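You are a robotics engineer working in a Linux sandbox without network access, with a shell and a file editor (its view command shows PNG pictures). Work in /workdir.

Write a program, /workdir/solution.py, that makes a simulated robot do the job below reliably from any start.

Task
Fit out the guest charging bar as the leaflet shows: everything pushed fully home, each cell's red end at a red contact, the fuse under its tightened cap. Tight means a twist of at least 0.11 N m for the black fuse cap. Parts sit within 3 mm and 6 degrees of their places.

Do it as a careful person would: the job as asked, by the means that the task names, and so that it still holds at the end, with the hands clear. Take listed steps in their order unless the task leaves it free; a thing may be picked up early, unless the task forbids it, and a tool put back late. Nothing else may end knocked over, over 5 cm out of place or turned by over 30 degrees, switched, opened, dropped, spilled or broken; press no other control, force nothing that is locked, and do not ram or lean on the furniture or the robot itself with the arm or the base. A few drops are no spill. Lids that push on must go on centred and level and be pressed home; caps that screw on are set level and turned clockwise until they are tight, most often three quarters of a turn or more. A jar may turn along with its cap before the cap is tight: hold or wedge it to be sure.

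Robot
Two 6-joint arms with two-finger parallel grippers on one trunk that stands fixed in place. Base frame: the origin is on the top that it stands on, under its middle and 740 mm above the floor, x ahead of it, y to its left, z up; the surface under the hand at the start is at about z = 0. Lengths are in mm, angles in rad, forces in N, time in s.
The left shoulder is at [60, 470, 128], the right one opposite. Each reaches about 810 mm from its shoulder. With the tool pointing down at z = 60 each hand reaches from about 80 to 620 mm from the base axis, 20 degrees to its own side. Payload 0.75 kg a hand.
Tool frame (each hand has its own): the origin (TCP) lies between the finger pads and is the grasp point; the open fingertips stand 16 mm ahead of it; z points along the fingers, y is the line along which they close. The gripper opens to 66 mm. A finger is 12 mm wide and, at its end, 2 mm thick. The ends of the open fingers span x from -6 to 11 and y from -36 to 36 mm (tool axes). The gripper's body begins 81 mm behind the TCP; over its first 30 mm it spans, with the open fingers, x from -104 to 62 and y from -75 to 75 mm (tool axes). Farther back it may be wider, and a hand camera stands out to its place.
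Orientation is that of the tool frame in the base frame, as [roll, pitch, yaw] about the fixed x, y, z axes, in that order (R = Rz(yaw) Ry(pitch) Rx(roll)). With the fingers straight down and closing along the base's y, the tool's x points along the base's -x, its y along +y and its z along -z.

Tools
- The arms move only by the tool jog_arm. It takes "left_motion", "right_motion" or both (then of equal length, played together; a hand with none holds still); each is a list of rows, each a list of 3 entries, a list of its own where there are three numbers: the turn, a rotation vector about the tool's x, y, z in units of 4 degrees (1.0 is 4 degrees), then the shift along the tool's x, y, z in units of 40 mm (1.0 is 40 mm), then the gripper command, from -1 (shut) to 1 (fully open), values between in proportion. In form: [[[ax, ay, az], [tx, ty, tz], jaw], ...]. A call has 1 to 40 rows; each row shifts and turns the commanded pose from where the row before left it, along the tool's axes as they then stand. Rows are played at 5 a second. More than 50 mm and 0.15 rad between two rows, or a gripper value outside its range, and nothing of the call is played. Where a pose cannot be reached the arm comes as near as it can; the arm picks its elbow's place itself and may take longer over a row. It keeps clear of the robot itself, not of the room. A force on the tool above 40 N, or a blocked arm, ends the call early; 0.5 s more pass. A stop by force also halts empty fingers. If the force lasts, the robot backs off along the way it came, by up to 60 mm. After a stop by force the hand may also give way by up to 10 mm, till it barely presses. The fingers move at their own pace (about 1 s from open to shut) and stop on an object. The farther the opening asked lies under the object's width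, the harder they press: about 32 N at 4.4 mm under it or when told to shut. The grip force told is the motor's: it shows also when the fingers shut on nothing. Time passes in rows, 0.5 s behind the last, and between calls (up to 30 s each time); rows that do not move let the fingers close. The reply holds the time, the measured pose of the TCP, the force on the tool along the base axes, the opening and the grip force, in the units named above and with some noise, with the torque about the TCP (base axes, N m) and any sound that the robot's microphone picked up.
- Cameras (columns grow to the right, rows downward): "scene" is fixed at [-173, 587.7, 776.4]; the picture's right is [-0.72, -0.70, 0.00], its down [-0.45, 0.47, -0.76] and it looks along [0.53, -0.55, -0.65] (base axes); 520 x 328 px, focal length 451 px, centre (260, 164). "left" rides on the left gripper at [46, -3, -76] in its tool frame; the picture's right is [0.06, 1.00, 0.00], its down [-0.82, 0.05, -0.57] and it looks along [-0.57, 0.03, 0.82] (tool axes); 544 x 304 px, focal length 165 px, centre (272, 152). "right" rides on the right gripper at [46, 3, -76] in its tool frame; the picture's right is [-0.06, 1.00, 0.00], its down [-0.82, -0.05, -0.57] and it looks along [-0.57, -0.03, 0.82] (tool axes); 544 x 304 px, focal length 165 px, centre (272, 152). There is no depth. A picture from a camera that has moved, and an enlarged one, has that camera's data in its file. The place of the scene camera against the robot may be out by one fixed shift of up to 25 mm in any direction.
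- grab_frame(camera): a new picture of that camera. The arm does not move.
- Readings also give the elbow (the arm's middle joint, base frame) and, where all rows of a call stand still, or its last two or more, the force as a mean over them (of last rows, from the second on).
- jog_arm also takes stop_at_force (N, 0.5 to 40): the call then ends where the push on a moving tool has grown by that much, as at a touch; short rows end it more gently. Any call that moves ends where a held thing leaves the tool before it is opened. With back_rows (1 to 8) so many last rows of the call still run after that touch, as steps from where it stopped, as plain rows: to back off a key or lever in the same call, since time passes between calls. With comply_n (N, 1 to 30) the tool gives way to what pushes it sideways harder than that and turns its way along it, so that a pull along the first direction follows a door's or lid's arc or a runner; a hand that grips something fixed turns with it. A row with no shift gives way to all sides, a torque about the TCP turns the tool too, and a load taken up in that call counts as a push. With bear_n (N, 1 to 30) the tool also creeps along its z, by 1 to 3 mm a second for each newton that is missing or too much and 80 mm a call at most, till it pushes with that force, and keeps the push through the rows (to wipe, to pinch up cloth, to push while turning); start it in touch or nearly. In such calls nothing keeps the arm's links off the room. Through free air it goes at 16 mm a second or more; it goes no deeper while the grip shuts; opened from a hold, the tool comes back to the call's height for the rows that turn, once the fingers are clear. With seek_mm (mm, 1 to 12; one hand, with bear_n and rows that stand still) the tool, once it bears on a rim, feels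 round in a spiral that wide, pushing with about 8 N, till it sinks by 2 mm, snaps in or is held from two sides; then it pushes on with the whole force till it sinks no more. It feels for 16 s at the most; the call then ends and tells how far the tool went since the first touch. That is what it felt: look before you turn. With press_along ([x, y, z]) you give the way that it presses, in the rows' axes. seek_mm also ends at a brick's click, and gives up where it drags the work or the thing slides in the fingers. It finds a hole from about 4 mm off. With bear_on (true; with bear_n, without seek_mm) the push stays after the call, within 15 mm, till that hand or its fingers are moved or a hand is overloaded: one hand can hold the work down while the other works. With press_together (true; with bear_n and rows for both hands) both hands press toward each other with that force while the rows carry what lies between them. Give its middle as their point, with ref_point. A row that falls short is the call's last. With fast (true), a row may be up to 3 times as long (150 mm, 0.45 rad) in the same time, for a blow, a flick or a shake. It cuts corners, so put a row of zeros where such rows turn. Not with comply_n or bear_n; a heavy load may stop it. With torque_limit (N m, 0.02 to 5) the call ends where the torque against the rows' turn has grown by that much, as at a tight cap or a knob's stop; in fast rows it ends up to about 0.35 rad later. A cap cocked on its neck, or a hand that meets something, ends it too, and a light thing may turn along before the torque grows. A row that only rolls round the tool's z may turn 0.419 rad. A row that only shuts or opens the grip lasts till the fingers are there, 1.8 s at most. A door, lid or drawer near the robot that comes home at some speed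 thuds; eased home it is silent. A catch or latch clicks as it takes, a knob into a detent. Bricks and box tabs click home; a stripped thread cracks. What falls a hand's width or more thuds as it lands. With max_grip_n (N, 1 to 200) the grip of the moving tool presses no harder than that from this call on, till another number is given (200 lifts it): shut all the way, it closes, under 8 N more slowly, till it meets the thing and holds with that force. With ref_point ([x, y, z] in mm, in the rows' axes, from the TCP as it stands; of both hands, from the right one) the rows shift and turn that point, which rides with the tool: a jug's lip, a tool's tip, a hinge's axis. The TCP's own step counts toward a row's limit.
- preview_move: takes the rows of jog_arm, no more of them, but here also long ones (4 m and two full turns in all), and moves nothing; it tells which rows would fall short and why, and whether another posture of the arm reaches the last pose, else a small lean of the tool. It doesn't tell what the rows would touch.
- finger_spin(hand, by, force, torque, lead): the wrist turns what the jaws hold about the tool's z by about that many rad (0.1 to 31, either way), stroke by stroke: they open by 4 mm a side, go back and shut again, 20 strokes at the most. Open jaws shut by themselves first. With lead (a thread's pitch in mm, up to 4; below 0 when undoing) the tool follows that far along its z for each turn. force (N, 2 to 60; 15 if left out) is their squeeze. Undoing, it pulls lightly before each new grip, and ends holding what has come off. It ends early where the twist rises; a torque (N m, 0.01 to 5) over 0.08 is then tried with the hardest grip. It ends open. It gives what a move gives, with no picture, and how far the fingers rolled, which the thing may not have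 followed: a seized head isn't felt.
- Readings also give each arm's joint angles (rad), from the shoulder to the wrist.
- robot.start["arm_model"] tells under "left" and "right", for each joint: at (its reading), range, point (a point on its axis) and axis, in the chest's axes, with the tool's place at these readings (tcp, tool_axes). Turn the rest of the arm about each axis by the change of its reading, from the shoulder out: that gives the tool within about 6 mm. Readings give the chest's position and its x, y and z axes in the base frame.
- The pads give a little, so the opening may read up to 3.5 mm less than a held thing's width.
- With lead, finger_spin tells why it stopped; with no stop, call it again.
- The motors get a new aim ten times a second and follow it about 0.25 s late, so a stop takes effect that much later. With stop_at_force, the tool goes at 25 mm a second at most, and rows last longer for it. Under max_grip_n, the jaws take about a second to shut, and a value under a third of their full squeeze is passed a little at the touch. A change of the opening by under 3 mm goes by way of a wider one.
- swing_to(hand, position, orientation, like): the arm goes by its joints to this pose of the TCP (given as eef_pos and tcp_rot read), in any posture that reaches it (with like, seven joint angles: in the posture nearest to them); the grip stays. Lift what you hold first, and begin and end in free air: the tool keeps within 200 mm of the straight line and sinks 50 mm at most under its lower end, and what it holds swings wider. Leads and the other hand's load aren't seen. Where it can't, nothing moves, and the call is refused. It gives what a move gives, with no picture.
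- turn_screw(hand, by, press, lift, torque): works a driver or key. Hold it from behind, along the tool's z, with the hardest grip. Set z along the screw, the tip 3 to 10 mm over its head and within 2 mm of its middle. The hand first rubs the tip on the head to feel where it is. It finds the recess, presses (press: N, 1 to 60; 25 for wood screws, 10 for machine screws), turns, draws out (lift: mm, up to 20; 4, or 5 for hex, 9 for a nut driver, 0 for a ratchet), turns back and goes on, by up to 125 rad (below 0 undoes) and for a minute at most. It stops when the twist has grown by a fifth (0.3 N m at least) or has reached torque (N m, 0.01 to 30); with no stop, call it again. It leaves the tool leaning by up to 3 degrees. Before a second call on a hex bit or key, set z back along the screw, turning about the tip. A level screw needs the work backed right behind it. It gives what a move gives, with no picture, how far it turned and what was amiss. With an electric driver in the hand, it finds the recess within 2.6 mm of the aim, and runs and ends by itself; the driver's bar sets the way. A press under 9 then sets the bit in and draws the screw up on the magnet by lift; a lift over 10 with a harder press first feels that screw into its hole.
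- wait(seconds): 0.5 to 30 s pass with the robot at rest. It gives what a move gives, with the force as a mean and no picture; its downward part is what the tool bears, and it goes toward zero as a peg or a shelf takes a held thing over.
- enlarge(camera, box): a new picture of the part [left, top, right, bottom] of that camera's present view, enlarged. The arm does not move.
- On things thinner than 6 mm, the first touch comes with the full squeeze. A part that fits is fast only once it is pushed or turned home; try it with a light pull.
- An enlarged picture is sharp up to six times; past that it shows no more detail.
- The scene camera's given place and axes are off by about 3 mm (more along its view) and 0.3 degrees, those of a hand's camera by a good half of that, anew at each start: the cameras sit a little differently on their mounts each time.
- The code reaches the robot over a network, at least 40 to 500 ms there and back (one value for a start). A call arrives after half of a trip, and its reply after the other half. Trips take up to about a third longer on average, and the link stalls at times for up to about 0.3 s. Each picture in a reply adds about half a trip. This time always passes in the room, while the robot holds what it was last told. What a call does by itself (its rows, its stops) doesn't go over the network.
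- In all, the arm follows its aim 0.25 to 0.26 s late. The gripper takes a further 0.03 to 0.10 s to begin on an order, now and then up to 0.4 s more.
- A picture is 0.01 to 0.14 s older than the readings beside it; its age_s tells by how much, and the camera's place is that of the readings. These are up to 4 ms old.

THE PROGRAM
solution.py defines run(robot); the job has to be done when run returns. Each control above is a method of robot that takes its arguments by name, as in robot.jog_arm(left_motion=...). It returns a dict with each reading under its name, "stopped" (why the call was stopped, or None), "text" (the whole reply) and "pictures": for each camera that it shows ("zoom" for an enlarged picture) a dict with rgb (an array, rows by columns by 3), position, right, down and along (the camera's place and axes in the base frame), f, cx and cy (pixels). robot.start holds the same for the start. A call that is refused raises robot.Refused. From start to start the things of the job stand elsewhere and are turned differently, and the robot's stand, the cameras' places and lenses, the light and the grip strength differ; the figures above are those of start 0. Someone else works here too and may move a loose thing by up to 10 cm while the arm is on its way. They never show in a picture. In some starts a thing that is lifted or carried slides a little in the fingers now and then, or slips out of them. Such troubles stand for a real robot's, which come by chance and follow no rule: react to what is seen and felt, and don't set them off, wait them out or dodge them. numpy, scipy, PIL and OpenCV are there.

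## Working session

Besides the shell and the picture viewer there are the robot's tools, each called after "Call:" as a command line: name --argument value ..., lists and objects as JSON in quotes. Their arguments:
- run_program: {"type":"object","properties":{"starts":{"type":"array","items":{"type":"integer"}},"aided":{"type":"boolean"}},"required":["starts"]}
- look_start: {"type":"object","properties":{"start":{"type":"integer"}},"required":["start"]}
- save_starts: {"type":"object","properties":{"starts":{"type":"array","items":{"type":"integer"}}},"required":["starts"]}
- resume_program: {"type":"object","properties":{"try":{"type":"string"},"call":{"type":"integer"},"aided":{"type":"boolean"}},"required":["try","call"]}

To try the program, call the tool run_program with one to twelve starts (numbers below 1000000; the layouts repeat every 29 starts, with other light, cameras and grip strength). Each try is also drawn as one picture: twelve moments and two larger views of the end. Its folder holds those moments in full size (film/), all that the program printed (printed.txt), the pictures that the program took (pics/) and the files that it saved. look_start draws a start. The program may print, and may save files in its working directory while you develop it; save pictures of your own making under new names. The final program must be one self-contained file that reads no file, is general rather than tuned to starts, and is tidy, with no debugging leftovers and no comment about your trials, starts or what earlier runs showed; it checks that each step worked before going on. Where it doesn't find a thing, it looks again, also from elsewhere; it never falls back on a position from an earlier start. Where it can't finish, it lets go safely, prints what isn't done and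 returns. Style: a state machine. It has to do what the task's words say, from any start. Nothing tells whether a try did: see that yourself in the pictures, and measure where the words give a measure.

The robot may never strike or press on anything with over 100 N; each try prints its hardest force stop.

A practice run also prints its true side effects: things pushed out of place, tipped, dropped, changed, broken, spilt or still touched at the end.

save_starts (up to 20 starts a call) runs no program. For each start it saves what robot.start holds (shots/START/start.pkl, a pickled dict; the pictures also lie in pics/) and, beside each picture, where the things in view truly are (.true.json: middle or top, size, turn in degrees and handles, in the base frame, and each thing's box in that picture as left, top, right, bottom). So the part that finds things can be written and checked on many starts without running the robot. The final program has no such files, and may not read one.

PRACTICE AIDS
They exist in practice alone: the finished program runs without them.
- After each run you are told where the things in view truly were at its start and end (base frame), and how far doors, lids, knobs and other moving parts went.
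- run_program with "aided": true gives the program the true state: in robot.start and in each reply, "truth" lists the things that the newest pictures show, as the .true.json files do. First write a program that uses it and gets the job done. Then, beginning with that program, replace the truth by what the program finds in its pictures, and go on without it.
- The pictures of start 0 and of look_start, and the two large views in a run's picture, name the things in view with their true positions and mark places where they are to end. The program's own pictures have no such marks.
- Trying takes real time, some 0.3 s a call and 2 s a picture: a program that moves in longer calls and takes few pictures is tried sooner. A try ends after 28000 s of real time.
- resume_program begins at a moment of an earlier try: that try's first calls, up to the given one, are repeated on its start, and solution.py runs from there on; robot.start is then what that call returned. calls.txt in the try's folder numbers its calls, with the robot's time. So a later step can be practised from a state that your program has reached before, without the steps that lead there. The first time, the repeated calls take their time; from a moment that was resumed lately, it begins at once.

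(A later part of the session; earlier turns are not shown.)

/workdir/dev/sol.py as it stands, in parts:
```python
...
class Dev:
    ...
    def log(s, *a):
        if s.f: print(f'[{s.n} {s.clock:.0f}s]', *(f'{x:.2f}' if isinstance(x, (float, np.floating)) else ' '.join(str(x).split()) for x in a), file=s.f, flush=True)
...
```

```bash
cd /workdir/dev; cat src/25_things.py src/40_arm.py; cat ed.py
```

```text
# ---------------------------------------------------------------- the things
# A part's frame has its origin where it is seated, z up and x along the line of its pins.

PLATE_TOP, PITCH, HOLDER_Y, HOLDER_TOP = 40.0, 88.0, -240.0, 47.2
BLOCK_TOP = 24.0
ALONG_X, ALONG_Y = turn(EY * 90 * DEG), turn(EX * 90 * DEG)

FINGER = Shape([
    Solid(np.vstack([rectangle(11.5, 2, 16, 2.75, 1), [[20, 4.5, -38], [20, 19, -38]], rectangle(45, 16.5, -55, -2.5, 14.75)])),
    Solid(np.array([[x, y, z] for y in (4.5, 23)
                    for x, z in ((19, -39), (27, -44), (31, -53), (24, -62), (24, -81), (-25, -81), (-25, -55))]))])
FINGER_MIRRORED = Shape([Solid(solid.points * (1, -1, 1)) for solid in FINGER.solids])


def fingers(tool, opening):
    """The two fingers as (shape, pose)."""
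    return [(FINGER, tool @ pose(EY * opening / 2)), (FINGER_MIRRORED, tool @ pose(-EY * opening / 2))]


def bar_shape():
    """The bar, from the table under its middle socket, with y away from the fuse holder."""
    sockets = PITCH * np.arange(-2, 3)
    solids = [Solid(box(83.6, (y - 41.65, y + 41.65), (PLATE_TOP - 3.6, PLATE_TOP), 1.8), "white", 1.0, LIGHT_INSIDE)
              for y in sockets]
    solids += [Solid(box(90, (-277, 222), (0, PLATE_TOP - 4)), weight=0),
               Solid(lathe([(7.3, PLATE_TOP - 4), (7.3, HOLDER_TOP - 0.1)], y=HOLDER_Y), weight=0),
               Solid(box(24, (-299, 244), (0, 7)), weight=0), Solid(box((45, 75), (-266, -246), (0, 22)), weight=0)]
    marks = [Mark(circle(24.66, PLATE_TOP, y=y, count=72), (EZ,), DARK_LINE, 1.5) for y in sockets]
    marks += [Mark(circle(2.65, PLATE_TOP, y=y + pin), (EZ,), DARK_INSIDE, 2.0) for y in sockets for pin in (-9.5, 9.5)]
    return Shape(solids, marks + [Mark(circle(7.55, HOLDER_TOP, y=HOLDER_Y), (EZ,), LIGHT_INSIDE, 2.0)])


def round_pins():
    return [Solid(lathe([(2, 0), (2, -17), (1.4, -18.5), (0.3, -19)], x=x, count=12), weight=0.5) for x in (-9.5, 9.5)]


def usb_plug():
    return [Solid(box(12, 4.5, (-9, 0)))]


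def usb_charger_shape(colour):
    port = Mark(rectangle(14.1, 6.4, 40), (EZ,), LIGHT_LINE, 2.0) if colour == "black" \
        else Mark(rectangle(13.3, 5.7, 40), (EZ,), DARK_INSIDE, 2.0)
    return Shape([Solid(box(38, 26, (0, 40), 4), colour)] + round_pins(), [port])


def adaptor_shape():
    slots = [Mark(rectangle(3.4, 8.5, 28, x=x), (EZ,), LIGHT_LINE, 1.5) for x in (-6.35, 6.35)]
    return Shape([Solid(box(38, 36, (0, 28), 4), "red")] + round_pins(), slots)


def flat_pin_shape():
    pins = [Solid(box((x - 0.75, x + 0.75), 6.3, (-16, 0)), weight=0.5) for x in (-6.35, 6.35)]
    return Shape([Solid(box(28, 28, (0, 30), 4), "blue")] + pins, [Mark(rectangle(12.2, 5, 30), (EZ,), DARK_INSIDE, 2.0)])


def blank_shape():
    return Shape([Solid(lathe([(18, 0), (18, 2.5)]), "green"), Solid(box(26, 5, (0.5, 19), 2), "green")] + round_pins(),
                 [rim(18, 2.5, weight=0.4)])


def cell_charger_shape():
    solids = [Solid(box(62, 50, (0, 24), 3.2), "grey")] + round_pins()
    for y in (-12.5, 12.5):
        solids += [Solid(box((26.3, 29.1), (y - 6, y + 6), (24, 37.6)), "red", 1.5),
                   Solid(box((-29.1, -26.3), (y - 6, y + 6), (24, 37.6)), weight=0.5)]
        for xs in ((14.3, 20.2), (-20.2, -14.3)):
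            solids += [Solid(box(xs, (y + near, y + far), (24, top)), "black", 0.7, DARK_INSIDE)
                       for near, far, top in ((7.65, 10.1, 33), (-10.1, -7.65, 33), (-10.1, 10.1, 26))]
    return Shape(solids)


def night_light_shape():
    bulb = lathe([(7, 20), (12.6, 27.6), (14, 36), (9.8, 45.7), (3.9, 49.6), (0.2, 50)])
    return Shape([Solid(bulb, "yellow"), Solid(box(20, 12, (0, 20), 2), "white")] + usb_plug())


def fan_shape():
    marks = [rim(21, 6 * side, side, 0.5, ALONG_Y) for side in (-1, 1)]
    marks += [Mark(circle(18.8, 6 * side) @ ALONG_Y.T, (ALONG_Y @ EZ * side,), STEP, 0.4) for side in (-1, 1)]
    for mark in marks:
        mark.points = mark.points + 49.2 * EZ
    head = lathe([(21, -6), (21, 6)]) @ ALONG_Y.T + 49.2 * EZ
    return Shape([Solid(head, "teal"), Solid(box(20, 12, (0, 29.7), 2), "teal")] + usb_plug(), marks)


def cell_shape():
    """A cell from its middle, with z toward the red end."""
    return Shape([Solid(lathe([(7, -24.9), (7.18, -24.7), (7.18, 14.2)]), "purple"),
                  Solid(lathe([(7.18, 14.2), (7.18, 23.85), (7, 24.05)]), "red"), Solid(lathe([(3.1, 24), (3.1, 25.25)]), weight=0)],
                 [Mark(circle(5.75, -25.25), (-EZ,), STEP, 1.5), Mark(circle(3.1, 25.25), (EZ,))])


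def cap_shape():
    return Shape([Solid(lathe([(11.85, 0), (11.85, 22)]), "black"), Solid(lathe([(11.5, 22), (11, 26)]), "black")],
                 [rim(11, 26, weight=0.3), Mark(circle(8, 0), (-EZ,), DARK_INSIDE)])


def fuse_shape():
    bands = [Mark(circle(3.15, z), (circle(1, 0),)) for z in (6.3, 25.7)]
    return Shape([Solid(lathe([(3.1, 0), (3.1, 32)]))], [rim(3.1, 32, weight=0.5), rim(3.1, 0, -1, 0.5)] + bands)


def leaflet_shape():
    face = np.array([(-97, 210, 1), (-97, -210, 1), (53, -210, 265), (53, 210, 265)], float)
    outward = unit(np.cross(face[1] - face[0], face[2] - face[1]))
    return Shape([Solid(np.vstack([face - 0.3 * outward, [(97, 210, 0), (97, -210, 0)]]), weight=0)],
                 [Mark(face, (outward,), LIGHT_INSIDE)])


def block_shape():
    """The block in which parts are kept, with the cradles for the cells."""
    cradles = [Solid(box((x + 7.65 * side, x + 10.4 * side), (y - 3, y + 3), (BLOCK_TOP, 35)), weight=0)
               for x, y, side in itertools.product((12, 50), (-162.3, -127.7), (-1, 1))]
    return Shape([Solid(box(136, 450, (3, BLOCK_TOP)), "wood"), Solid(box(136, 450, (0, 3)), weight=0)] + cradles)


BAR, BLOCK, LEAFLET = bar_shape(), block_shape(), leaflet_shape()
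TRUNK = Shape([Solid(lathe([(radius, 0), (radius, top)], count=8)) for radius, top in ((56, 45), (45, 95), (28, 600))])


# ---------------------------------------------------------------- the arms
# Joint angles are waist, shoulder, elbow, forearm roll, wrist and hand roll, signed alike on both sides.

UPPER_ARM, FOREARM, HAND = np.array([59.55, 0, 300.0]), 300.0, 199.65
JOINT_AXES = (EZ, EY, EY, EZ, EY, EZ)
LINKS = (0 * EZ, 0 * EZ, UPPER_ARM, FOREARM * EZ, 0 * EZ, 0 * EZ)
LOWEST = np.array([-2.9, -1.6, 0.4, -2.9, 0.3, -2.9])
HIGHEST = np.array([2.9, 1.17, 2.75, 2.9, 2.12, 2.9])
FRICTION = np.array([0.14, 0.45, 0.33, 0.14, 0.18, 0.14]) * DEG
FRICTION_BY_REACH = np.array([0, 0.0011, 0, 0, 0, 0]) * DEG
DROOP_BY_REACH = np.array([0, 0.0035, 0, 0, 0, 0]) * DEG
SPRINGS = np.array([43, 265, 227, 78, 37, 10.4]) * 1000
DOWN = np.diag([-1.0, 1.0, -1.0])
OPEN = 66.0


def joint_frames(shoulder, joints):
    frames = [pose(shoulder)]
    for angle, axis, link in zip(joints, JOINT_AXES, LINKS):
        frames.append(frames[-1] @ pose(link, turn(axis * angle)))
    return frames[1:]


def forward(shoulder, joints):
    return joint_frames(shoulder, joints)[-1] @ pose(HAND * EZ)


def jacobian(shoulder, joints):
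    frames = joint_frames(shoulder, joints)
    axes = np.array([frame[:3, :3] @ axis for frame, axis in zip(frames, JOINT_AXES)])
    levers = apply(frames[-1], HAND * EZ) - np.array([frame[:3, 3] for frame in frames])
    return np.hstack([np.cross(axes, levers), axes]).T


def inverse(shoulder, tools):
    """The joint angles for one pose or many; out of reach the elbow is straight, which is past LOWEST."""
    wrist = tools[..., :3, 3] - HAND * tools[..., :3, 2] - shoulder
    upper, crank, span = norm(UPPER_ARM), np.arctan2(UPPER_ARM[0], UPPER_ARM[2]), norm(wrist)
    bend = np.arccos(np.clip((span ** 2 - upper ** 2 - FOREARM ** 2) / (2 * upper * FOREARM), -1, 1))
    waist = np.arctan2(wrist[..., 1], wrist[..., 0])
    lean = np.arctan2(norm(wrist[..., :2]), wrist[..., 2]) - np.arctan2(FOREARM * np.sin(bend), upper + FOREARM * np.cos(bend))
    rest = Rotation.from_euler("ZY", np.stack([waist, lean + bend], -1)).inv().as_matrix() @ tools[..., :3, :3]
    return np.stack([waist, lean - crank, bend + crank, np.arctan2(rest[..., 1, 2], rest[..., 0, 2]),
                     np.arccos(np.clip(rest[..., 2, 2], -1, 1)), np.arctan2(rest[..., 2, 1], -rest[..., 2, 0])], -1)


def leeway(joints):
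    """How far the joints stay from their limits; negative for a pose out of reach."""
    return np.minimum(joints - LOWEST, HIGHEST - joints).min(-1)


def camera_of(picture):
    return pose(picture["position"], axes_from(picture["along"], picture["down"]))


class Arm:
    """One arm. Poses are true poses of the tool, except those called read or commanded."""

    def __init__(self, robot, side):
        self.robot, self.side, self.sign = robot, side, 1 if side == "left" else -1
        start = self.reply = robot.start
        self.shoulder = np.add(start["chest position"], start["arm_model"][side]["point"][1])
        self.read = self.commanded = self.read_pose()
        self.lens = start["pictures"][side]
        self.mount = self.told_mount = inv(self.read) @ camera_of(self.lens)
        self.offsets, self.stand, self.sag = np.zeros(6), np.zeros(3), np.zeros(6)
        self.white = np.array([215.0, 205.0, 180.0])
        self.jaw, self.heard = 1.0, ""

    def read_pose(self):
        turned = Rotation.from_euler("xyz", self.reply[self.side + "_tcp_rot"])
        return pose(self.reply[self.side + "_eef_pos"], turned.as_matrix())

    @property
    def joints(self):
        return inverse(self.shoulder, self.read)

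    @property
    def tool(self):
        return self.tool_at(self.joints)

    @property
    def opening(self):
        return self.reply[self.side + "_gripper_width"]

    def tool_at(self, joints):
        return forward(self.shoulder + self.stand, joints + self.offsets)

    def joints_for(self, tools):
        return inverse(self.shoulder + self.stand, tools) - self.offsets

    def call(self, control, **arguments):
        self.reply = getattr(self.robot, control)(**arguments)
        self.read = self.read_pose()
        self.heard += str(self.reply.get("heard") or "")
        return self.reply

    def forget_command(self):
        self.commanded, self.sag = self.read, np.zeros(6)

    def play(self, commands, **options):
        """Command these poses in turn. Returns why the robot stopped early, if it did."""
        rows = []
        for command in commands:
            start, whole = self.commanded, gap(command, self.commanded)
            count = int(max(norm(whole[:3]) / 48, norm(whole[3:]) / 0.145)) + 1
            for k in range(count):
                step = inv(self.commanded) @ nudged(start, whole * (k + 1) / count)
                rows.append([(rotvec_of(step) / (4 * DEG)).round(5).tolist(), (step[:3, 3] / 40).round(5).tolist(), self.jaw])
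                self.commanded = self.commanded @ step
            self.commanded = command
        for first in range(0, len(rows), 40):
            stopped = self.call("jog_arm", **{self.side + "_motion": rows[first:first + 40]}, **options)["stopped"]
            if stopped:
                self.forget_command()
                return stopped
        return None

    def swing(self, route, pace=36.0):
        """Go through these joint angles in free air."""
        joints, commands = inverse(self.shoulder, self.commanded), []
        for goal in np.array(route) + self.sag:
            trial = [forward(self.shoulder, q) for q in np.linspace(joints, goal, 9)]
            steps = np.array([gap(b, a) for a, b in zip(trial, trial[1:])])
            count = int(8 * max(norm(steps[:, :3]).max() / pace, norm(steps[:, 3:]).max() / 0.135)) + 1
            commands += [forward(self.shoulder, q) for q in np.linspace(joints, goal, count + 1)[1:]]
            joints = goal
        stopped = self.play(commands + commands[-1:])
        if np.abs(self.joints - joints).max() > 3.5 * DEG:
            self.forget_command()
        return stopped

    def glide(self, goal, pace=8.0, push=None, rest=1, **options):
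        """Go straight to a pose, each joint's command leading by what its friction takes up.

        A push (force, point) is built up on the way by bending the joints' springs."""
        start, whole = self.tool, gap(goal, self.tool)
        count = int(max(norm(whole[:3]), 300 * norm(whole[3:])) / pace) + 2
        shares = np.sin(np.linspace(0, np.pi / 2, count + 1))
        path = self.joints_for(np.array([nudged(start, whole * share) for share in shares]))
        reach = norm(goal[:2, 3] - self.shoulder[:2])
        ways = np.clip(np.diff(path, axis=0) / np.diff(shares)[:, None] / (0.05 * DEG), -1, 1)
        commands = path[1:] + self.sag - DROOP_BY_REACH * (reach - 290) + ways * (FRICTION + FRICTION_BY_REACH * reach)
        if push is not None:
            force, point = push
            wrench = np.r_[force, np.cross(point - goal[:3, 3], force)]
            commands += shares[1:, None] * (wrench @ jacobian(self.shoulder, path[-1] + self.offsets)) / SPRINGS
        commands = [forward(self.shoulder, joints) for joints in commands]
        stopped = self.play(commands + commands[-1:] * rest, **options)
        if push is None and not stopped:
            self.learn_sag(path[-1], np.where(np.abs(path[-1] - path[0]) > 0.6 * DEG, 0.8, 0.45))
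        return stopped

    def learn_sag(self, wanted, gains):
        """Add to the commands what the joints fall short, as far as it shows at the tool."""
        effect = jacobian(self.shoulder, wanted) * np.repeat([1, 120], 3)[:, None]
        weight = effect.T @ effect
        short = np.linalg.solve(weight + 90 ** 2 * np.eye(6), weight @ (wanted - self.joints))
        self.sag += np.clip(gains * short, -DEG, DEG)

    def miss(self, goal, point):
        """By how much a point that rides with the tool, given where it is at the goal, falls short of that."""
        return point - apply(self.tool @ inv(goal), point)

    def settle(self, goal, point, tolerance, tries=4):
        """Glide to a pose till a point that rides with the tool is there within the tolerance, sideways."""
        for _ in range(tries):
            if self.glide(goal):
                return False
            if norm(self.miss(goal, point) * (1, 1, 0.4)) < tolerance:
                return True
        return False

    def roll(self, angle, **options):
        """Turn the hand about its own axis."""
        count = int(abs(angle) / 0.14) + 1
        return self.play([self.commanded @ spin(angle * k / count) for k in [*range(1, count + 1), count]], **options)

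    @property
    def bearing(self):
        """The force with which the tool is read to press down, in N."""
        return self.reply[self.side + "_force"][2]

    @property
    def twist(self):
        """The torque against the hand's clockwise roll, in N m."""
        return -float(self.read[:3, 2] @ self.reply[self.side + "_ft_torque"])

    def set_jaw(self, opening, **options):
        self.jaw = float(np.clip(2 * opening / OPEN - 1, -1, 1))
        return self.play([self.commanded] * 2, **options)

    def view_from(self, tool, opening=None, picture=None):
        covers = fingers(inv(self.mount), self.opening if opening is None else opening)
        return View(picture or self.lens, tool @ self.mount, self.white, covers)

    def photograph(self, points):
        """An enlarged picture that takes in these points, as far as the camera sees them."""
        whole = self.view_from(self.tool)
        pixels = np.clip(whole.project(points)[0], 0, whole.size)
        half = whole.size / 2 * np.clip((np.ptp(pixels, axis=0) / whole.size).max(), 1 / 6, 1)
        middle = np.clip((pixels.min(0) + pixels.max(0)) / 2, half, whole.size - half)
        frame = np.rint(np.r_[middle - half, middle + half]).astype(int).tolist()
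        reply = self.robot.enlarge(camera=self.side, box=frame)
        picture = reply["pictures"]["zoom"]
        picture["n"] = D.n  #D
        self.read = camera_of(picture) @ inv(self.told_mount)
        self.heard += str(reply.get("heard") or "")
        return self.view_from(self.tool, picture=picture)

def sub(f,a,b,cnt=1):
    import glob
    f=glob.glob(f'/workdir/dev/src/{f}*')[0]; s=open(f).read(); assert a in s,(f,a); open(f,'w').write(s.replace(a,b,cnt))
def between(f,a,z,b):
    """replace from a up to (not including) z"""
    import glob
    f=glob.glob(f'/workdir/dev/src/{f}*')[0]; s=open(f).read(); i=s.index(a); j=s.index(z,i+1); open(f,'w').write(s[:i]+b+s[j:])
```

```bash
cd /workdir/dev; grep -n "def see_base" -A32 src/65_find.py; cat show.py; cat dv.py; ls /workdir/ /workdir/runs 2>/dev/null | tail -30
```

```text
160:def see_base(part, view, guess, frame, scene, spread):
161-    """The pose in a view of what the part goes into, with the part at this pose before it."""
162-    shape, known = scene.base_of(part)
163-    others = scene.things(part, part.host, BAR, TRUNK) + [(part.shape, frame)]
164-    seat = apply(guess, part.seat[:3, 3])
165-    anchor = shifted(known, seat - apply(known, part.seat[:3, 3]))
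166-    doubt = stiffness(0.6 * spread, (0.008, 0.008, 0.02 if part.host else 0.008), lever=seat - anchor[:3, 3])
167-    fit = best_fit([view], shape, [guess], spread, (anchor, doubt), others, tries=3 if spread > 3 else 0)
168-    D.log("  base", apply(fit.frame, part.seat[:3, 3]) - seat, "total", dg(gap(fit.frame @ part.seat, known @ part.seat)), fit.support, fit.length)  #D
169-    return fit.frame if fit.support > 0.25 else guess
170-
171-
172-def plainness(part):
173-    """Parts that are easily mistaken for others are looked for last."""
174-    colour, size = part.patch
175-    return colour in ("black", "white"), colour == "white", -size
176-
177-
178-def find_part(part, views, scene):
179-    """The part's best fit anywhere in the views."""
180-    best, tried = Fit(pose()), []
181-    if part.slot is not None:
182-        stored = scene.block @ part.slot
183-        best = judged(part, fit_shape(views, part.shape, stored, (4, 2, 1.5), on_table(stored, 2, 0.05), scene.things(part), 1.0), views, scene)
184-        best.belief *= likelihood(part, stored[:3, 3], scene)
185-        if best.support * best.belief > 0.75 * part.least_support:
186-            return best
187-    for view, place in seeds_of(part, views, scene):
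188-        if sum(norm(place - other) < 22 for other in tried) < (3 if norm(place - best.frame[:3, 3]) < 45 else 2):
189-            tried.append(place)
190-            fit = search_near(part, view, place, max(part.shape.radius - 0.6 * part.patch[1], 10), views, scene)
191-            fit.belief *= likelihood(part, apply(fit.frame, part.shape.centre), scene)
192-            best = max(best, fit, key=lambda fit: fit.evidence)
"""show.py start cols scale sel...   sel = call number | a-b | tag ; draws logged views with their fits"""
from dv import *
s=sys.argv[1]; cols=int(sys.argv[2]); scale=float(sys.argv[3]); P=Scene().parts; ims=[]
for sel in sys.argv[4:]:
    if sel.startswith('@'): s=sel[1:]; continue
    raw=sel.endswith('r') and sel[0].isdigit(); sel=sel[:-1] if raw else sel
    for x in puts(s):
        if x[1]!='views': continue
        n,_,tag,vs,items=x
        if (sel[0].isdigit() and int(sel.split('-')[0])<=n<=int(sel.split('-')[-1])) or sel==tag or sel==f'{tag}{items[0][0]}':
            it=[(BAR if k=='bar' else P[k].shape,T) for k,T in items if T is not None]
            for v in mkviews(s,vs):
                ot=[(it[0][0],shifted(it[0][1],unit(it[0][1][:3,3]-v.camera[:3,3])*8))] if len(it)==2 else []
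                ims.append(draw(v,[] if raw else it,scale,text=f'{s} {v.picture["n"]} {tag}',others=ot))
sheet(ims,cols); print(len(ims))
import os; os.environ['OPENBLAS_NUM_THREADS']='1'
import warnings; warnings.simplefilter("ignore")
import sys,pickle,glob,time,json; sys.path.insert(0,'/workdir/dev')
from sol import *
np.set_printoptions(precision=2,suppress=True,linewidth=200)
def cam_of(p): 
    R=np.array([p['right'],p['down'],p['along']]).T; u,_,vt=np.linalg.svd(R); return pose(p['position'],u@vt)
def tool_of(r,h): return pose(r[h+'_eef_pos'],Rotation.from_euler('xyz',r[h+'_tcp_rot']).as_matrix())
def draw(view,items,scale=1,gamma=0.7,text='',others=(),crop=None):
    im=(255*(view.rgb[...,::-1]/255.)**gamma).astype('uint8'); im=cv2.resize(im,None,fx=scale,fy=scale,interpolation=cv2.INTER_CUBIC)
    for shape,T in items:
        eye=apply(inv(T),view.camera[:3,3]); px=norm(np.clip(eye,shape.low,shape.high)-eye)/view.f
        P=apply(T,shape.outline(eye,max(px*4/scale,0.2)).points); P=P[view.shows(P,others)]
        for u in (view.project(P)[0]+0.5)*scale-0.5: cv2.circle(im,(int(round(u[0]*8)),int(round(u[1]*8))),5,(255,255,0) if shape.solids[0].colour not in('teal','blue','green') else (255,0,255),-1,cv2.LINE_AA,3)
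    if crop is not None:
        c=(view.project(apply(items[0][1],items[0][0].centre))[0]*scale); im=cv2.getRectSubPix(im,(crop,crop),(float(int(c[0]))+.5,float(int(c[1]))+.5))
    cv2.putText(im,text,(3,14),0,0.45,(0,255,255),1,cv2.LINE_AA)
    return im
def sheet(ims,cols=3,out='/tmp/m.jpg'):
    h=max(i.shape[0] for i in ims);w=max(i.shape[1] for i in ims); M=np.zeros((h*((len(ims)+cols-1)//cols),w*cols,3),'uint8')
    for k,i in enumerate(ims): M[k//cols*h:k//cols*h+i.shape[0],k%cols*w:k%cols*w+i.shape[1]]=i
    cv2.imwrite(out,M,[1,92])
def ps(T): return np.r_[T[:3,3],Rotation.from_matrix(T[:3,:3]).as_euler('xyz')/DEG]
def dg(g): return np.r_[g[:3],g[3:]/DEG]
def fit_dims(build,P,free,items,rounds=4,reach=0.8,sig=1.0):
    """items: list of [views, T, prior|None]; bundle-adjust the named dimensions."""
    from scipy.spatial import cKDTree
    P=dict(P)
    for it in range(rounds):
        S=build(**P); pieces=S.solids+S.marks
        dS=[]
        for k in free:
            S2=build(**{**P,k:P[k]+0.01}); dS.append([(b.points-a.points)/0.01 for a,b in zip(pieces,S2.solids+S2.marks)])
        n=len(free); H=np.eye(n)/sig**2; g=np.zeros(n); sup=[]
        for item in items:
            views,T,prior=item[:3]
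            f=fit_shape(views,S,T,[reach*1.5,reach],prior); item[1]=T=f.frame; sup.append(f.support)
            A=np.zeros((6+n,6+n)); b=np.zeros(6+n); A[:6,:6]+=np.eye(6)*1e-3
            if prior is not None: A[:6,:6]+=prior[1]; b[:6]+=prior[1]@gap(prior[0],T)
            for v in views:
                sc=Scan(v,S,T,reach)
                if sc.count<6: continue
                off,m=sc.match(np.zeros(sc.count),sc.reach*0.6); J=np.zeros((sc.count,n)); pull=sc.jacobian[:,:3]@T[:3,:3]
                for o in np.unique(sc.line.owners):
                    r=np.flatnonzero(sc.line.owners==o); V=pieces[o].points
                    d=V[None]-sc.line.points[r][:,None]; t=(d*sc.line.tangents[r][:,None]).sum(-1); e=norm(d-t[...,None]*sc.line.tangents[r][:,None])
                    i=np.argmin(e+1e3*(t>0),1); j=np.argmin(e+1e3*(t<=0),1); a=np.arange(len(r)); w=(-t[a,i]/(t[a,j]-t[a,i]+1e-9))[:,None]
                    for k in range(n): J[r,k]=((dS[k][o][i]*(1-w)+dS[k][o][j]*w)*pull[r]).sum(1)
                R=np.hstack([sc.jacobian,J]); w=m*np.maximum(sc.weights,0.5); A+=R.T@(R*w[:,None]); b+=R.T@(off*w)
            K=A[6:,:6]@np.linalg.inv(A[:6,:6]); H+=A[6:,6:]-K@A[:6,6:]; g+=b[6:]-K@b[:6]
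        d=np.linalg.solve(H,g); sd=np.sqrt(np.diag(np.linalg.inv(H)))
        for k,x in zip(free,d): P[k]+=x
    print(' '.join(f'{k}={P[k]:.2f}({s:.2f})' for k,s in zip(free,sd)),'sup',np.array(sup) if len(sup)<16 else np.percentile(sup,[0,25,50,100]))
    return P
def views_of(d):
    import rec
    out=[]
    for x in rec.load(d):
        if x[0]=='put' and x[2][0]=='view':
            _,tag,pic,cam,white,cov,tool,op,items=x[2]
            v=View(pic,cam,white,list(zip((FINGER,FINGER_MIRRORED),cov))); v.tag,v.n,v.tool,v.op,v.items=tag,x[1],tool,op,items; out.append(v)
    return out
def survey_of(s):
    d=sorted(glob.glob(f'/workdir/runs/*_start{s}/survey.pkl'))[-1]; D=pickle.load(open(d,'rb')); out=[]
    for tag,side,tool,pic,op in D['views']:
        _,_,mount,white=D['arms'][side]; v=View(pic,tool@mount,white,fingers(inv(mount),op)); v.tag=tag; v.side=side; out.append(v)
    return D,out
def truth_of(s):
    out={}
    for c in ('scene','left','right'):
        for t in json.load(open(f'/workdir/shots/{s%29}/pics/000_{c}.true.json'))['things']: out[(t['name'],round(t['centre'][0]/10))]=t
    return list(out.values())
TN={'fuse':'ceramic fuse','fuse cap':'black fuse cap'}
def rundir(s): return sorted(glob.glob(f'/workdir/runs/*_start{s}'))[-1] if '_' not in str(s) else '/workdir/runs/'+s
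@functools.cache
def picfiles(s):
    import rec
    L=[x for x in rec.load(rundir(s)) if x[0]!='put']
    return dict(zip([k for k,x in enumerate(L) if x[0]=='enlarge'][::-1],sorted(glob.glob(rundir(s)+'/pics/*_zoom.png'),key=lambda f:-int(os.path.basename(f).split('_')[0]))))
@functools.cache
def puts(s):
    import rec
    return [(x[1],)+x[2] for x in rec.load(rundir(s)) if x[0]=='put']
def mkviews(s,vs):
    out=[]
    for n,f,c,cam,white,cov in vs:
        rgb=cv2.imread(picfiles(s)[n])[...,::-1].copy()
        out.append(View(dict(rgb=rgb,f=f,cx=c[0]+.5,cy=c[1]+.5,n=n),cam,white,list(zip((FINGER,FINGER_MIRRORED),cov))))
    return out
class Fake: Refused=KeyError
def job_at(s,n):
    """the Job as it was at the last state change up to call n"""
    import rec
    L=rec.load(rundir(s)); r=Fake(); r.start=L[0][2]; J=Job(r)
    _,name,k,W=[x[2] for x in L if x[0]=='put' and x[2][0]=='state' and x[1]<=n][-1]
    restore(J,W); J.part=J.scene.parts[k]; return J
020_start4
020_start6
020_start7
020_start8
020_start9
021_start11
021_start14
021_start15
021_start16
021_start17
021_start18
021_start19
021_start20
021_start21
021_start22
021_start23
021_start24
022_start22
023_start26
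023_start27
023_start28
023_start29
023_start31
023_start33
023_start36
023_start37
023_start38
023_start41
023_start42
023_start53
```

```bash
cd /workdir/runs; for s in 41 53; do echo == $s; awk '/night light/{f=1} f' 023_start$s/log.txt | grep -v "miss\|near\|opening" | cut -c1-190 | head -64; done
```

```text
== 41
[42 70s] found yellow night light [294.6 178.9 9. -0. 0. 19.5] 0.75 1.00
[42 70s] found purple cell [ 394. -180.5 35.6 90. -9.5 0.2] 0.54 1.00
[42 70s] found purple cell [ 432.9 -180.3 35.5 90. 3.4 179.8] 0.55 1.00
[42 70s] found silver battery charger [352.4 -85.7 24.1 -0. 0. 90.1] 0.72 1.00
[42 70s] found black USB charger [ 204.8 222.2 13. 90. 0. -162.3] 0.76 1.00
[42 70s] found fuse cap [ 402.6 -296.9 1.9 -0. -0. 76.2] 0.67 1.00
[42 70s] found white USB charger [361.9 240.7 12.5 -81.5 -1. -94.9] 0.73 0.91
[42 70s] found fuse [ 382.8 -240.4 4.2 -0. -0. 0.1] 0.51 1.00
[42 70s] == CHOOSE fuse cpu 31
[42 70s] == LOCATE fuse cpu 31
[47 108s] located [ 382.2 -240.9 6.1 0. 0. -146.1] [0.53 0.54 0.55] 1.00 moved [-0.6 -0.5 1.9 0. 0. 0. ]
[47 108s] == PLAN fuse cpu 34
[47 108s] leg right w 6.30 tilt -0.00 tool [ 380.6 -238.6 45.6 -180. -0. -56.1] goal [ 234.2 -268.3 29. 0. 0. 0. ] True
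[47 108s] == APPROACH fuse cpu 34
[52 118s] == GRIP fuse cpu 34
[57 127s] == CARRY fuse cpu 34
[60 136s] slid [ 2. 0.1 -2.8 -0.2 4.2 0. ] 1.22
[60 136s] in hand [ 2. 0.1 -2.8 -0.2 4.2 0. ] 0.53 33.91
[60 136s] base [ 2.07 -1.75 0.33] total [ 2.1 -1.7 0.3 -0.1 -0.1 -0.2] 0.92 172.80
[60 136s] offset [ 1.63 4.99 47.68] [4.1 0.1 0. ]
[60 136s] room 1.94 leeway 0.34 support 0.53
[60 136s] == INSERT fuse cpu 35
[62 139s] in hand [ 0. 0. -0.1 -0. -0. 0. ] 0.48 38.88
[62 139s] base [ 0.07 -0.13 0.42] total [ 2.1 -1.9 0.8 0. -0.2 -0.2] 0.93 169.60
[62 139s] offset [ 2.47 -0.72 23.8 ] [-0.1 -0.2 -0. ]
[65 144s] peck [0. 0.] [-0.4 0.36 20.13] [-0.93 1.18 11.45] IN [-1.3, 0.4, 5.0]
[66 144s] in hand [ 0.4 -0.1 0. 0.2 0. -0. ] 0.46 30.53
[66 144s] base [-0.33 -0.03 -0.13] total [ 1.8 -1.9 0.6 -0. -0.2 -0.2] 0.91 147.20
[66 144s] offset [ 0.24 0.61 11.31] [0.1 0.2 0. ]
[66 144s] == PRESS fuse cpu 35
[67 146s] press 4 [-0.71 1.19 5.37] [0.3 0.2 0. ] [-0.7, 2.6, 6.4]
[68 148s] press 4 [-0.76 1.1 0.77] [0.3 0.2 0. ] [1.0, 2.6, 13.4]
[69 149s] eased [-0.7 1.32 0.78] [0.8, 0.6, 1.3]
[69 149s] == RELEASE fuse cpu 35
[71 153s] == CHECK fuse cpu 35
[73 156s] base [ 1.77 -0.89 1.09] total [ 1.8 -0.9 1.1 0.3 -0.7 0.3] 0.75 385.60
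[73 156s] check fuse [ 0. 0.1 -0.1 -0.9 -0.1 -0. ] 0.55 42.85 1.00 of 2.00
[73 156s] == CHOOSE fuse cpu 36
[73 156s] == LOCATE fuse cap cpu 36
[77 162s] located [ 403.9 -299. 3.2 0. -0. -150.6] [0.56 0.59 0.58] 1.00 moved [ 1.7 -1.9 1.6 -0. -0. -0. ]
[77 162s] == PLAN fuse cap cpu 38
[77 162s] leg right w 24 tilt -0.00 tool [ 403.9 -299. 29.2 180. -0. -60.6] goal [ 234.2 -268.3 40. 0. 0. 0. ] True
[77 162s] == APPROACH fuse cap cpu 38
[82 175s] == GRIP fuse cap cpu 38
[88 185s] == CARRY fuse cap cpu 38
[91 194s] slid [-1.3 0.2 0.3 0.1 -0.7 -0.1] 1.03
[91 194s] in hand [-1.3 0.2 0.6 -0. -0.1 -0.1] 0.44 109.09
[91 194s] base [ 1.89 -1.85 0.42] total [ 1.9 -1.8 0.4 -0.1 -0.1 -0.2] 0.93 139.20
[91 194s] offset [ 1.01 0.67 35.06] [-0.7 0.1 -0. ]
[91 194s] room 4.28 leeway 0.40 support 0.44
[91 194s] == INSERT fuse cap cpu 39
[93 197s] in hand [-0.2 -0. 0.4 -0.1 -0.1 0.2] 0.50 113.64
[93 197s] base [0.4 0.46 0.36] total [ 2.3 -1.4 0.8 0. -0. -0.2] 0.95 96.00
[93 197s] offset [ 2.04 -0.32 14.62] [ 0. -0.8 -0. ]
[97 204s] peck [0. 0.] [-0.07 -0.43 10.48] [0.58 1.34 6.8 ] out [0.7, -0.4, 22.2]
[101 210s] peck [0. 0.22] [-0.38 -0.1 10.02] [0.91 1.18 5.22] IN [0.3, -0.3, 21.1]
[102 210s] in hand [-1. -0.3 -1.7 1.2 -0.2 -0.1] 0.44 109.78
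[102 210s] base [-0.32 -0.42 -0.22] total [ 2. -1.8 0.6 -0. -0. -0.2] 0.96 96.00
[102 210s] offset [ 2.13 -0.03 6.87] [0.5 0.9 0. ]
[104 211s] in hand [ 0. -0. -0.3 0.2 -0.2 0. ] 0.45 113.55
[104 211s] base [0.13 0.14 0.02] total [ 2.1 -1.7 0.6 0. -0. -0.2] 0.96 97.60
[104 211s] offset [ 1.62 -0.58 14.82] [-0.1 0.2 -0. ]
[108 218s] peck [ 0.22 -1.1 ] [-0.23 -1.94 10.12] [ 0.97 -0.5 5.5 ] IN [-0.9, -3.6, 21.0]
[109 218s] in hand [-0.3 0. -2.2 0.4 0.1 -0.1] 0.46 107.19
== 53
[42 63s] found yellow night light [463.3 40.2 13.8 89.2 -73.3 13.9] 0.66 1.00
[42 63s] found purple cell [ 390.3 -183.4 36. 90. 8.5 -0. ] 0.49 1.00
[42 63s] found purple cell [ 428.9 -183.6 34.7 90. -1.9 179.4] 0.51 1.00
[42 63s] found silver battery charger [349.4 -88.1 22.9 0. 0.1 89.9] 0.68 1.00
[42 63s] found black USB charger [301. 96.6 20.8 -8.2 5. 120.5] 0.63 1.00
[42 63s] found fuse cap [ 266.6 -358.5 1. 0. 0. 14.1] 0.76 1.00
[42 63s] found white USB charger [ 497.3 225.3 13. 90. 0. -168.3] 0.70 0.95
[42 63s] found fuse [ 378.8 -243.6 3.1 -0.1 0. -0. ] 0.40 1.00
[42 63s] == CHOOSE fuse cpu 14
[42 63s] == LOCATE fuse cpu 14
[47 84s] located [ 378. -244.1 3.1 -0. 0. 51.4] [0.45 0.42 0.47] 1.00 moved [-0.8 -0.5 0. 0.1 -0. 0. ]
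[47 84s] == PLAN fuse cpu 17
[47 84s] leg right w 6.30 tilt -0.00 tool [ 378.5 -241.3 42.6 -180. -0. -98.6] goal [ 229.8 -270. 29. 0. 0. -120.2] True
[47 84s] == APPROACH fuse cpu 17
[52 92s] == GRIP fuse cpu 17
[56 99s] == CARRY fuse cpu 17
[59 107s] slid [-2.4 -0.1 1. 0.1 -3.6 -0. ] 2.04
[59 107s] in hand [-2.4 -0.1 1. 0.1 -3.6 -0. ] 0.51 20.07
[59 107s] base [ 0.39 -1.67 -0.21] total [ 0.4 -1.7 -0.2 0.1 0. -0.2] 0.92 195.20
[59 107s] offset [ 1.71 -1.71 45.51] [-4.2 -0. 0. ]
[59 107s] room 3.23 leeway 0.39 support 0.51
[59 107s] == INSERT fuse cpu 18
[61 109s] in hand [-0.1 -0.1 0.4 0.1 0. 0. ] 0.53 24.23
[61 109s] base [0.17 0. 0.21] total [ 0.6 -1.7 -0. -0. 0.1 -0.2] 0.94 150.40
[61 109s] offset [ 0.99 -1.65 24.94] [-0. -0.5 0. ]
[65 115s] peck [0. 0.] [ 1.54 0.24 21.69] [-0.1 0.37 9.28] IN [0.4, 1.1, 3.6]
[66 115s] in hand [-0.3 -0. 0.4 0. 0. 0. ] 0.55 14.90
[66 115s] base [ 0.3 0.23 -0.03] total [ 0.9 -1.4 -0. -0.1 0.1 -0.2] 0.95 129.60
[66 115s] offset [-0.5 -0.69 8.57] [ 0. 0.1 -0. ]
[66 115s] == PRESS fuse cpu 18
[67 117s] press 4 [-0.38 -0.09 3.08] [ 0.2 0.1 -0. ] [0.8, 3.8, 5.6]
[68 118s] press 4 [-0.5 0.13 -1.52] [ 0. 0.1 -0. ] [3.7, 3.0, 7.4]
[69 119s] eased [-0.54 0.2 -1.42] [-0.4, -2.4, -0.1]
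[69 119s] == RELEASE fuse cpu 18
[71 123s] == CHECK fuse cpu 18
[73 126s] base [ 1.04 -0.49 1.89] total [ 1. -0.5 1.9 -0. -0.3 0.3] 0.73 1069.60
[73 126s] check fuse [-0.2 -0.2 -0.8 1.1 -0.3 0. ] 0.56 40.33 1.00 of 2.00
[73 126s] == CHOOSE fuse cpu 18
[73 126s] == LOCATE fuse cap cpu 18
[77 132s] located [ 266.3 -360.2 2.2 0. -0. 10.7] [0.59 0.3 0.58] 1.00 moved [-0.4 -1.7 1.1 0. -0. -0. ]
[77 132s] == PLAN fuse cap cpu 21
[77 132s] leg right w 24 tilt -0.00 tool [ 266.2 -360.2 28.2 180. -0. 100.7] goal [ 229.8 -270. 40. 0. 0. -0.2] True
[77 132s] == APPROACH fuse cap cpu 21
[82 139s] == GRIP fuse cap cpu 21
[86 145s] == CARRY fuse cap cpu 21
[89 149s] slid [ 0.3 -0.2 1.5 0.3 0.2 0.1] 1.01
[89 149s] in hand [ 0.3 -0.2 1.5 0.4 0.1 0.1] 0.53 117.23
[89 149s] base [ 0.41 -1.76 0.08] total [ 0.4 -1.8 0.1 -0.1 0. -0.2] 0.94 147.20
[89 149s] offset [-0.69 -1.27 36.5 ] [ 0.3 -0.3 0. ]
[89 149s] room 5.41 leeway 0.43 support 0.53
[89 149s] == INSERT fuse cap cpu 22
[91 152s] in hand [-0. 0. 0.1 -0.1 0. 0.1] 0.55 105.86
[91 152s] base [ 0.24 -0.05 0.02] total [ 0.7 -1.8 0.1 -0. -0. -0.3] 0.96 99.20
[91 152s] offset [-1.19 -0.54 14.79] [-0.1 -0.5 0. ]
[95 157s] peck [0. 0.] [-0.26 1. 9.85] [-0.06 1.17 4.46] IN [-0.4, 3.2, 20.2]
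[96 157s] in hand [-0. -0.1 0.5 0.2 -0.3 -0. ] 0.56 114.18
[96 157s] base [-0.03 0.03 -0.05] total [ 0.6 -1.8 0.1 -0. -0. -0.2] 0.95 96.00
[96 157s] offset [-0.08 0.27 4.02] [-0.1 -0. -0. ]
[96 157s] == PRESS fuse cap cpu 22
[97 159s] press 4 [-0.09 1.15 4.05] [-0.1 0.1 -0. ] [2.1, 4.0, 19.9]
[98 160s] eased [-0.04 1.15 4.15] [2.9, 2.7, 0.9]
[98 160s] == TIGHTEN fuse cap cpu 22
[105 177s] shut [ 1.69 -0.59 0.1 ] 23.00 -0.02 [0.3, -0.3, 12.2]
[106 188s] stroke [-0.91 0.03 2.01] 2.15 0.06 22.50
```

```bash
cd /workdir/runs; cat > /workdir/dev/part.sh <<'E'
# part.sh folder "part name" [lines] [skip]
awk "/== LOCATE $2/{f=1} f" /workdir/runs/$1/log.txt | grep -v " miss \| near \| opening \|== APPROACH\|== PLAN\|== GRIP\|== CHOOSE\|== RELEASE" | cut -c1-150 | tail -n +${4:-1} | head -${3:-60}
E
bash /workdir/dev/part.sh 023_start41 "yellow" 70
```

```text
[469 912s] == LOCATE yellow night light cpu 100
[473 918s] located [296. 178.7 11.1 -0.1 -0. 18.5] [0.74 0.74 0.74] 1.00 moved [ 1.4 -0.2 2.1 -0.1 -0. -1. ]
[473 918s] leg left w 28 tilt 20.00 tool [297.1 179.1 57.9 179.9 20. 18.5] goal [233.9 147.7 80. 0. 0. 90. ] True
[482 934s] == CARRY yellow night light cpu 102
[485 940s] slid [-0.4 -1. 1.4 1.5 -0.8 -1. ] 1.04
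[485 940s] in hand [-0.1 -1. 1.3 1.5 -0.1 -1.1] 0.64 116.38
[485 940s] base [ 1.02 -0.83 0.35] total [ 1. -0.8 0.3 -0.1 -0.1 -0.3] 0.68 190.66
[485 940s] offset [-1.78 0.86 43.73] [-0.8 1.6 0.4]
[485 940s] room 25.00 leeway 0.58 support 0.64
[485 940s] == INSERT yellow night light cpu 103
[487 943s] in hand [-0.2 -0.1 0.1 0.2 -0.2 0.1] 0.68 114.01
[487 943s] base [ 0.15 -0.15 -0.6 ] total [ 1.2 -1. -0.3 0.2 -0.2 0. ] 0.68 145.20
[487 943s] offset [-0.93 -0.15 17.93] [-0.7 0.2 -0.7]
[490 948s] peck [0. 0.] [-0.19 0.26 11.02] [ 0.03 -1.79 5.38] IN [2.1, -0.7, 12.3]
[491 948s] in hand [ 0.3 0.3 -0.5 -0.5 0. -0. ] 0.55 105.99
[491 948s] base [ 0.16 0.11 -0.11] total [ 1.3 -0.9 -0.4 0.2 -0.2 0. ] 0.60 129.99
[491 948s] offset [ 0.4 -2.25 5.99] [-0.4 -0.5 0.1]
[494 953s] peck [ 0. -0.38] [ 0.13 -0.19 11.25] [ 0.02 -2.95 5.44] IN [0.9, 0.0, 12.3]
[495 953s] in hand [ 0. 0.1 -0.1 -0.3 0. -0.4] 0.54 109.64
[495 953s] base [-0.06 0.11 -0.11] total [ 1.3 -0.8 -0.5 0.2 -0.2 0. ] 0.60 143.09
[495 953s] offset [ 0.54 -3.71 5.67] [-0.6 -0.4 0.5]
[497 955s] in hand [-0.1 -0.1 0.2 0.1 0. -0.3] 0.56 115.14
[497 955s] base [-0.2 -0.21 -0.01] total [ 1.1 -1. -0.5 0.1 -0.3 -0. ] 0.68 154.73
[497 955s] offset [ 0.62 -1.63 17.39] [0.1 0.1 0.1]
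[499 958s] peck [0.19 0.76] [ 0.29 0.88 12.09] [ 0.57 -3.58 8.06] out [1.2, -3.7, 15.6]
[502 963s] peck [-0.19 -0.95] [-0.02 -0.93 12.33] [-0.07 -5.32 7.4 ] out [1.8, -3.7, 14.4]
[503 965s] peck [-0.19 -0.95] [-0.02 -0.93 12.33] [ 0.65 -8.1 6.38] out [2.6, -9.6, 17.5]
[505 966s] slid [ 8.9 -0.4 -4.9 0.8 16.5 0.1] 2.72
[505 966s] in hand [ 8.9 -0.4 -4.9 0.8 16.5 0.1] 0.70 134.12
[505 966s] base [ 0.11 -0.12 0.08] total [ 1.2 -1.1 -0.4 0.1 -0.1 -0.2] 0.65 117.14
[505 966s] offset [-0.22 12.62 17.48] [16.4 0.3 0.4]
[509 975s] peck [-0.76 0.38] [-1.19 0.71 11.16] [-0.6 -4.14 9.6 ] out [1.6, 0.5, 17.7]
[512 980s] peck [ 0.95 -0.19] [ 0.83 -0.23 11.92] [ 0.27 -1.76 4.61] IN [-1.8, 2.8, 8.7]
[513 980s] in hand [ 0.3 0. -0.5 -0.2 0. 0. ] 0.56 129.36
[513 980s] base [0.28 0.29 0.17] total [ 1.4 -0.8 -0.2 -0.1 -0.4 -0.2] 0.60 103.67
[513 980s] offset [ 0.4 -2.21 4.95] [-0.5 0.3 0.3]
[513 980s] == PRESS yellow night light cpu 104
[514 982s] HEARD snap
[514 982s] press 8 [ 0.15 -1.9 1.5 ] [-0.9 0.4 0.2] [3.8, -3.1, 14.6]
[515 983s] press 13 [-0.04 -2.42 1.06] [-1.3 0.4 0. ] [4.4, -1.4, 19.9]
[516 984s] eased [-0.19 -2.63 1.26] [-2.4, 3.3, 0.3]
[518 988s] == CHECK yellow night light cpu 104
[519 988s] base [ 1.97 -1.85 -1.5 ] total [ 2. -1.9 -1.5 -0. -0.4 -0.3] 0.60 130.76
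[519 988s] check yellow night light [ 0.2 1.1 2.9 4.3 -0.1 -0.3] 0.75 140.34 0.99 of 2.00
[521 991s] base [ 1.92 -0.89 -0.83] total [ 1.9 -0.9 -0.8 -0.1 -0.5 -0.3] 0.61 135.25
[521 991s] check yellow night light [ 0.3 0.9 2.1 3.7 0.1 -0.2] 0.73 144.32 0.97 of 2.00
[523 998s] base [ 0.87 0.31 -3.52] total [ 0.9 0.3 -3.5 -0. -0.3 -0.2] 0.51 170.36
[523 998s] check yellow night light [-0.1 -0.2 2.9 4.9 0.2 -0.1] 0.74 152.63 0.95 of 2.00
[523 998s] SETBACK it is not home
[523 998s] == RECOVER yellow night light cpu 105
[523 998s] == LOCATE yellow night light cpu 105
[527 1005s] located [234.8 146.1 80.4 -0.3 4.2 -92.6] [0.77 0.77 0.77] 1.00 moved [ 0.9 -1.3 -2.5 -0.7 0.1 -2.5]
[527 1005s] leg left w 28 tilt 20.00 tool [ 234.9 143.9 127.1 -179.7 15.8 87.5] goal [233.9 147.7 80. 0. 0. -90. ] True
[536 1021s] == PRESS yellow night light cpu 108
[537 1024s] straightened [0.06 0.2 1.73] [-0.1 -0.2 -0.2] [7.0, -9.8, 2.7]
[538 1026s] press 8 [0.25 0.97 0.94] [-0. -0.4 -0.6] [5.0, -4.9, 17.7]
[539 1027s] press 16 [0.04 1.33 0.73] [-0.2 -0.4 -0.6] [8.5, -11.0, 22.4]
[540 1029s] press 23 [-1.96 3.62 -1.51] [ 0.2 -0.1 -0.6] [8.7, -12.5, 28.7]
[541 1030s] press 29 [-4.55 12.68 -7.15] [ 1.8 0.6 -0.9] [7.1, -7.1, 26.4]
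[542 1032s] HEARD pop
[542 1032s] press 34 [-17.27 40.1 -33.33] [ 7.5 3.8 -1.2] [3.9, 2.0, 7.6]
[543 1033s] eased [-31.27 62.98 -51.67] [2.0, -2.7, 5.2]
[545 1037s] == CHECK yellow night light cpu 108
[547 1040s] base [ 1.24 -1.37 -0.32] total [ 1.2 -1.4 -0.3 -0.1 -0.3 -0.1] 0.70 133.18
[547 1040s] check yellow night light [-0.6 0.3 1.9 -0.5 -0.6 0.8] 0.10 148.17 0.24 of 1.30
[549 1048s] base [-0.2 0.12 -0.65] total [-0.2 0.1 -0.6 0. 0.2 0.3] 0.55 120.22
[549 1048s] check yellow night light [ 0.1 0.5 4.9 0.4 0.4 -0.1] 0.10 153.34 0.00 of 1.30
[549 1048s] SETBACK it is not home
[549 1048s] == RECOVER yellow night light cpu 109
[549 1048s] == LOCATE yellow night light cpu 109
```

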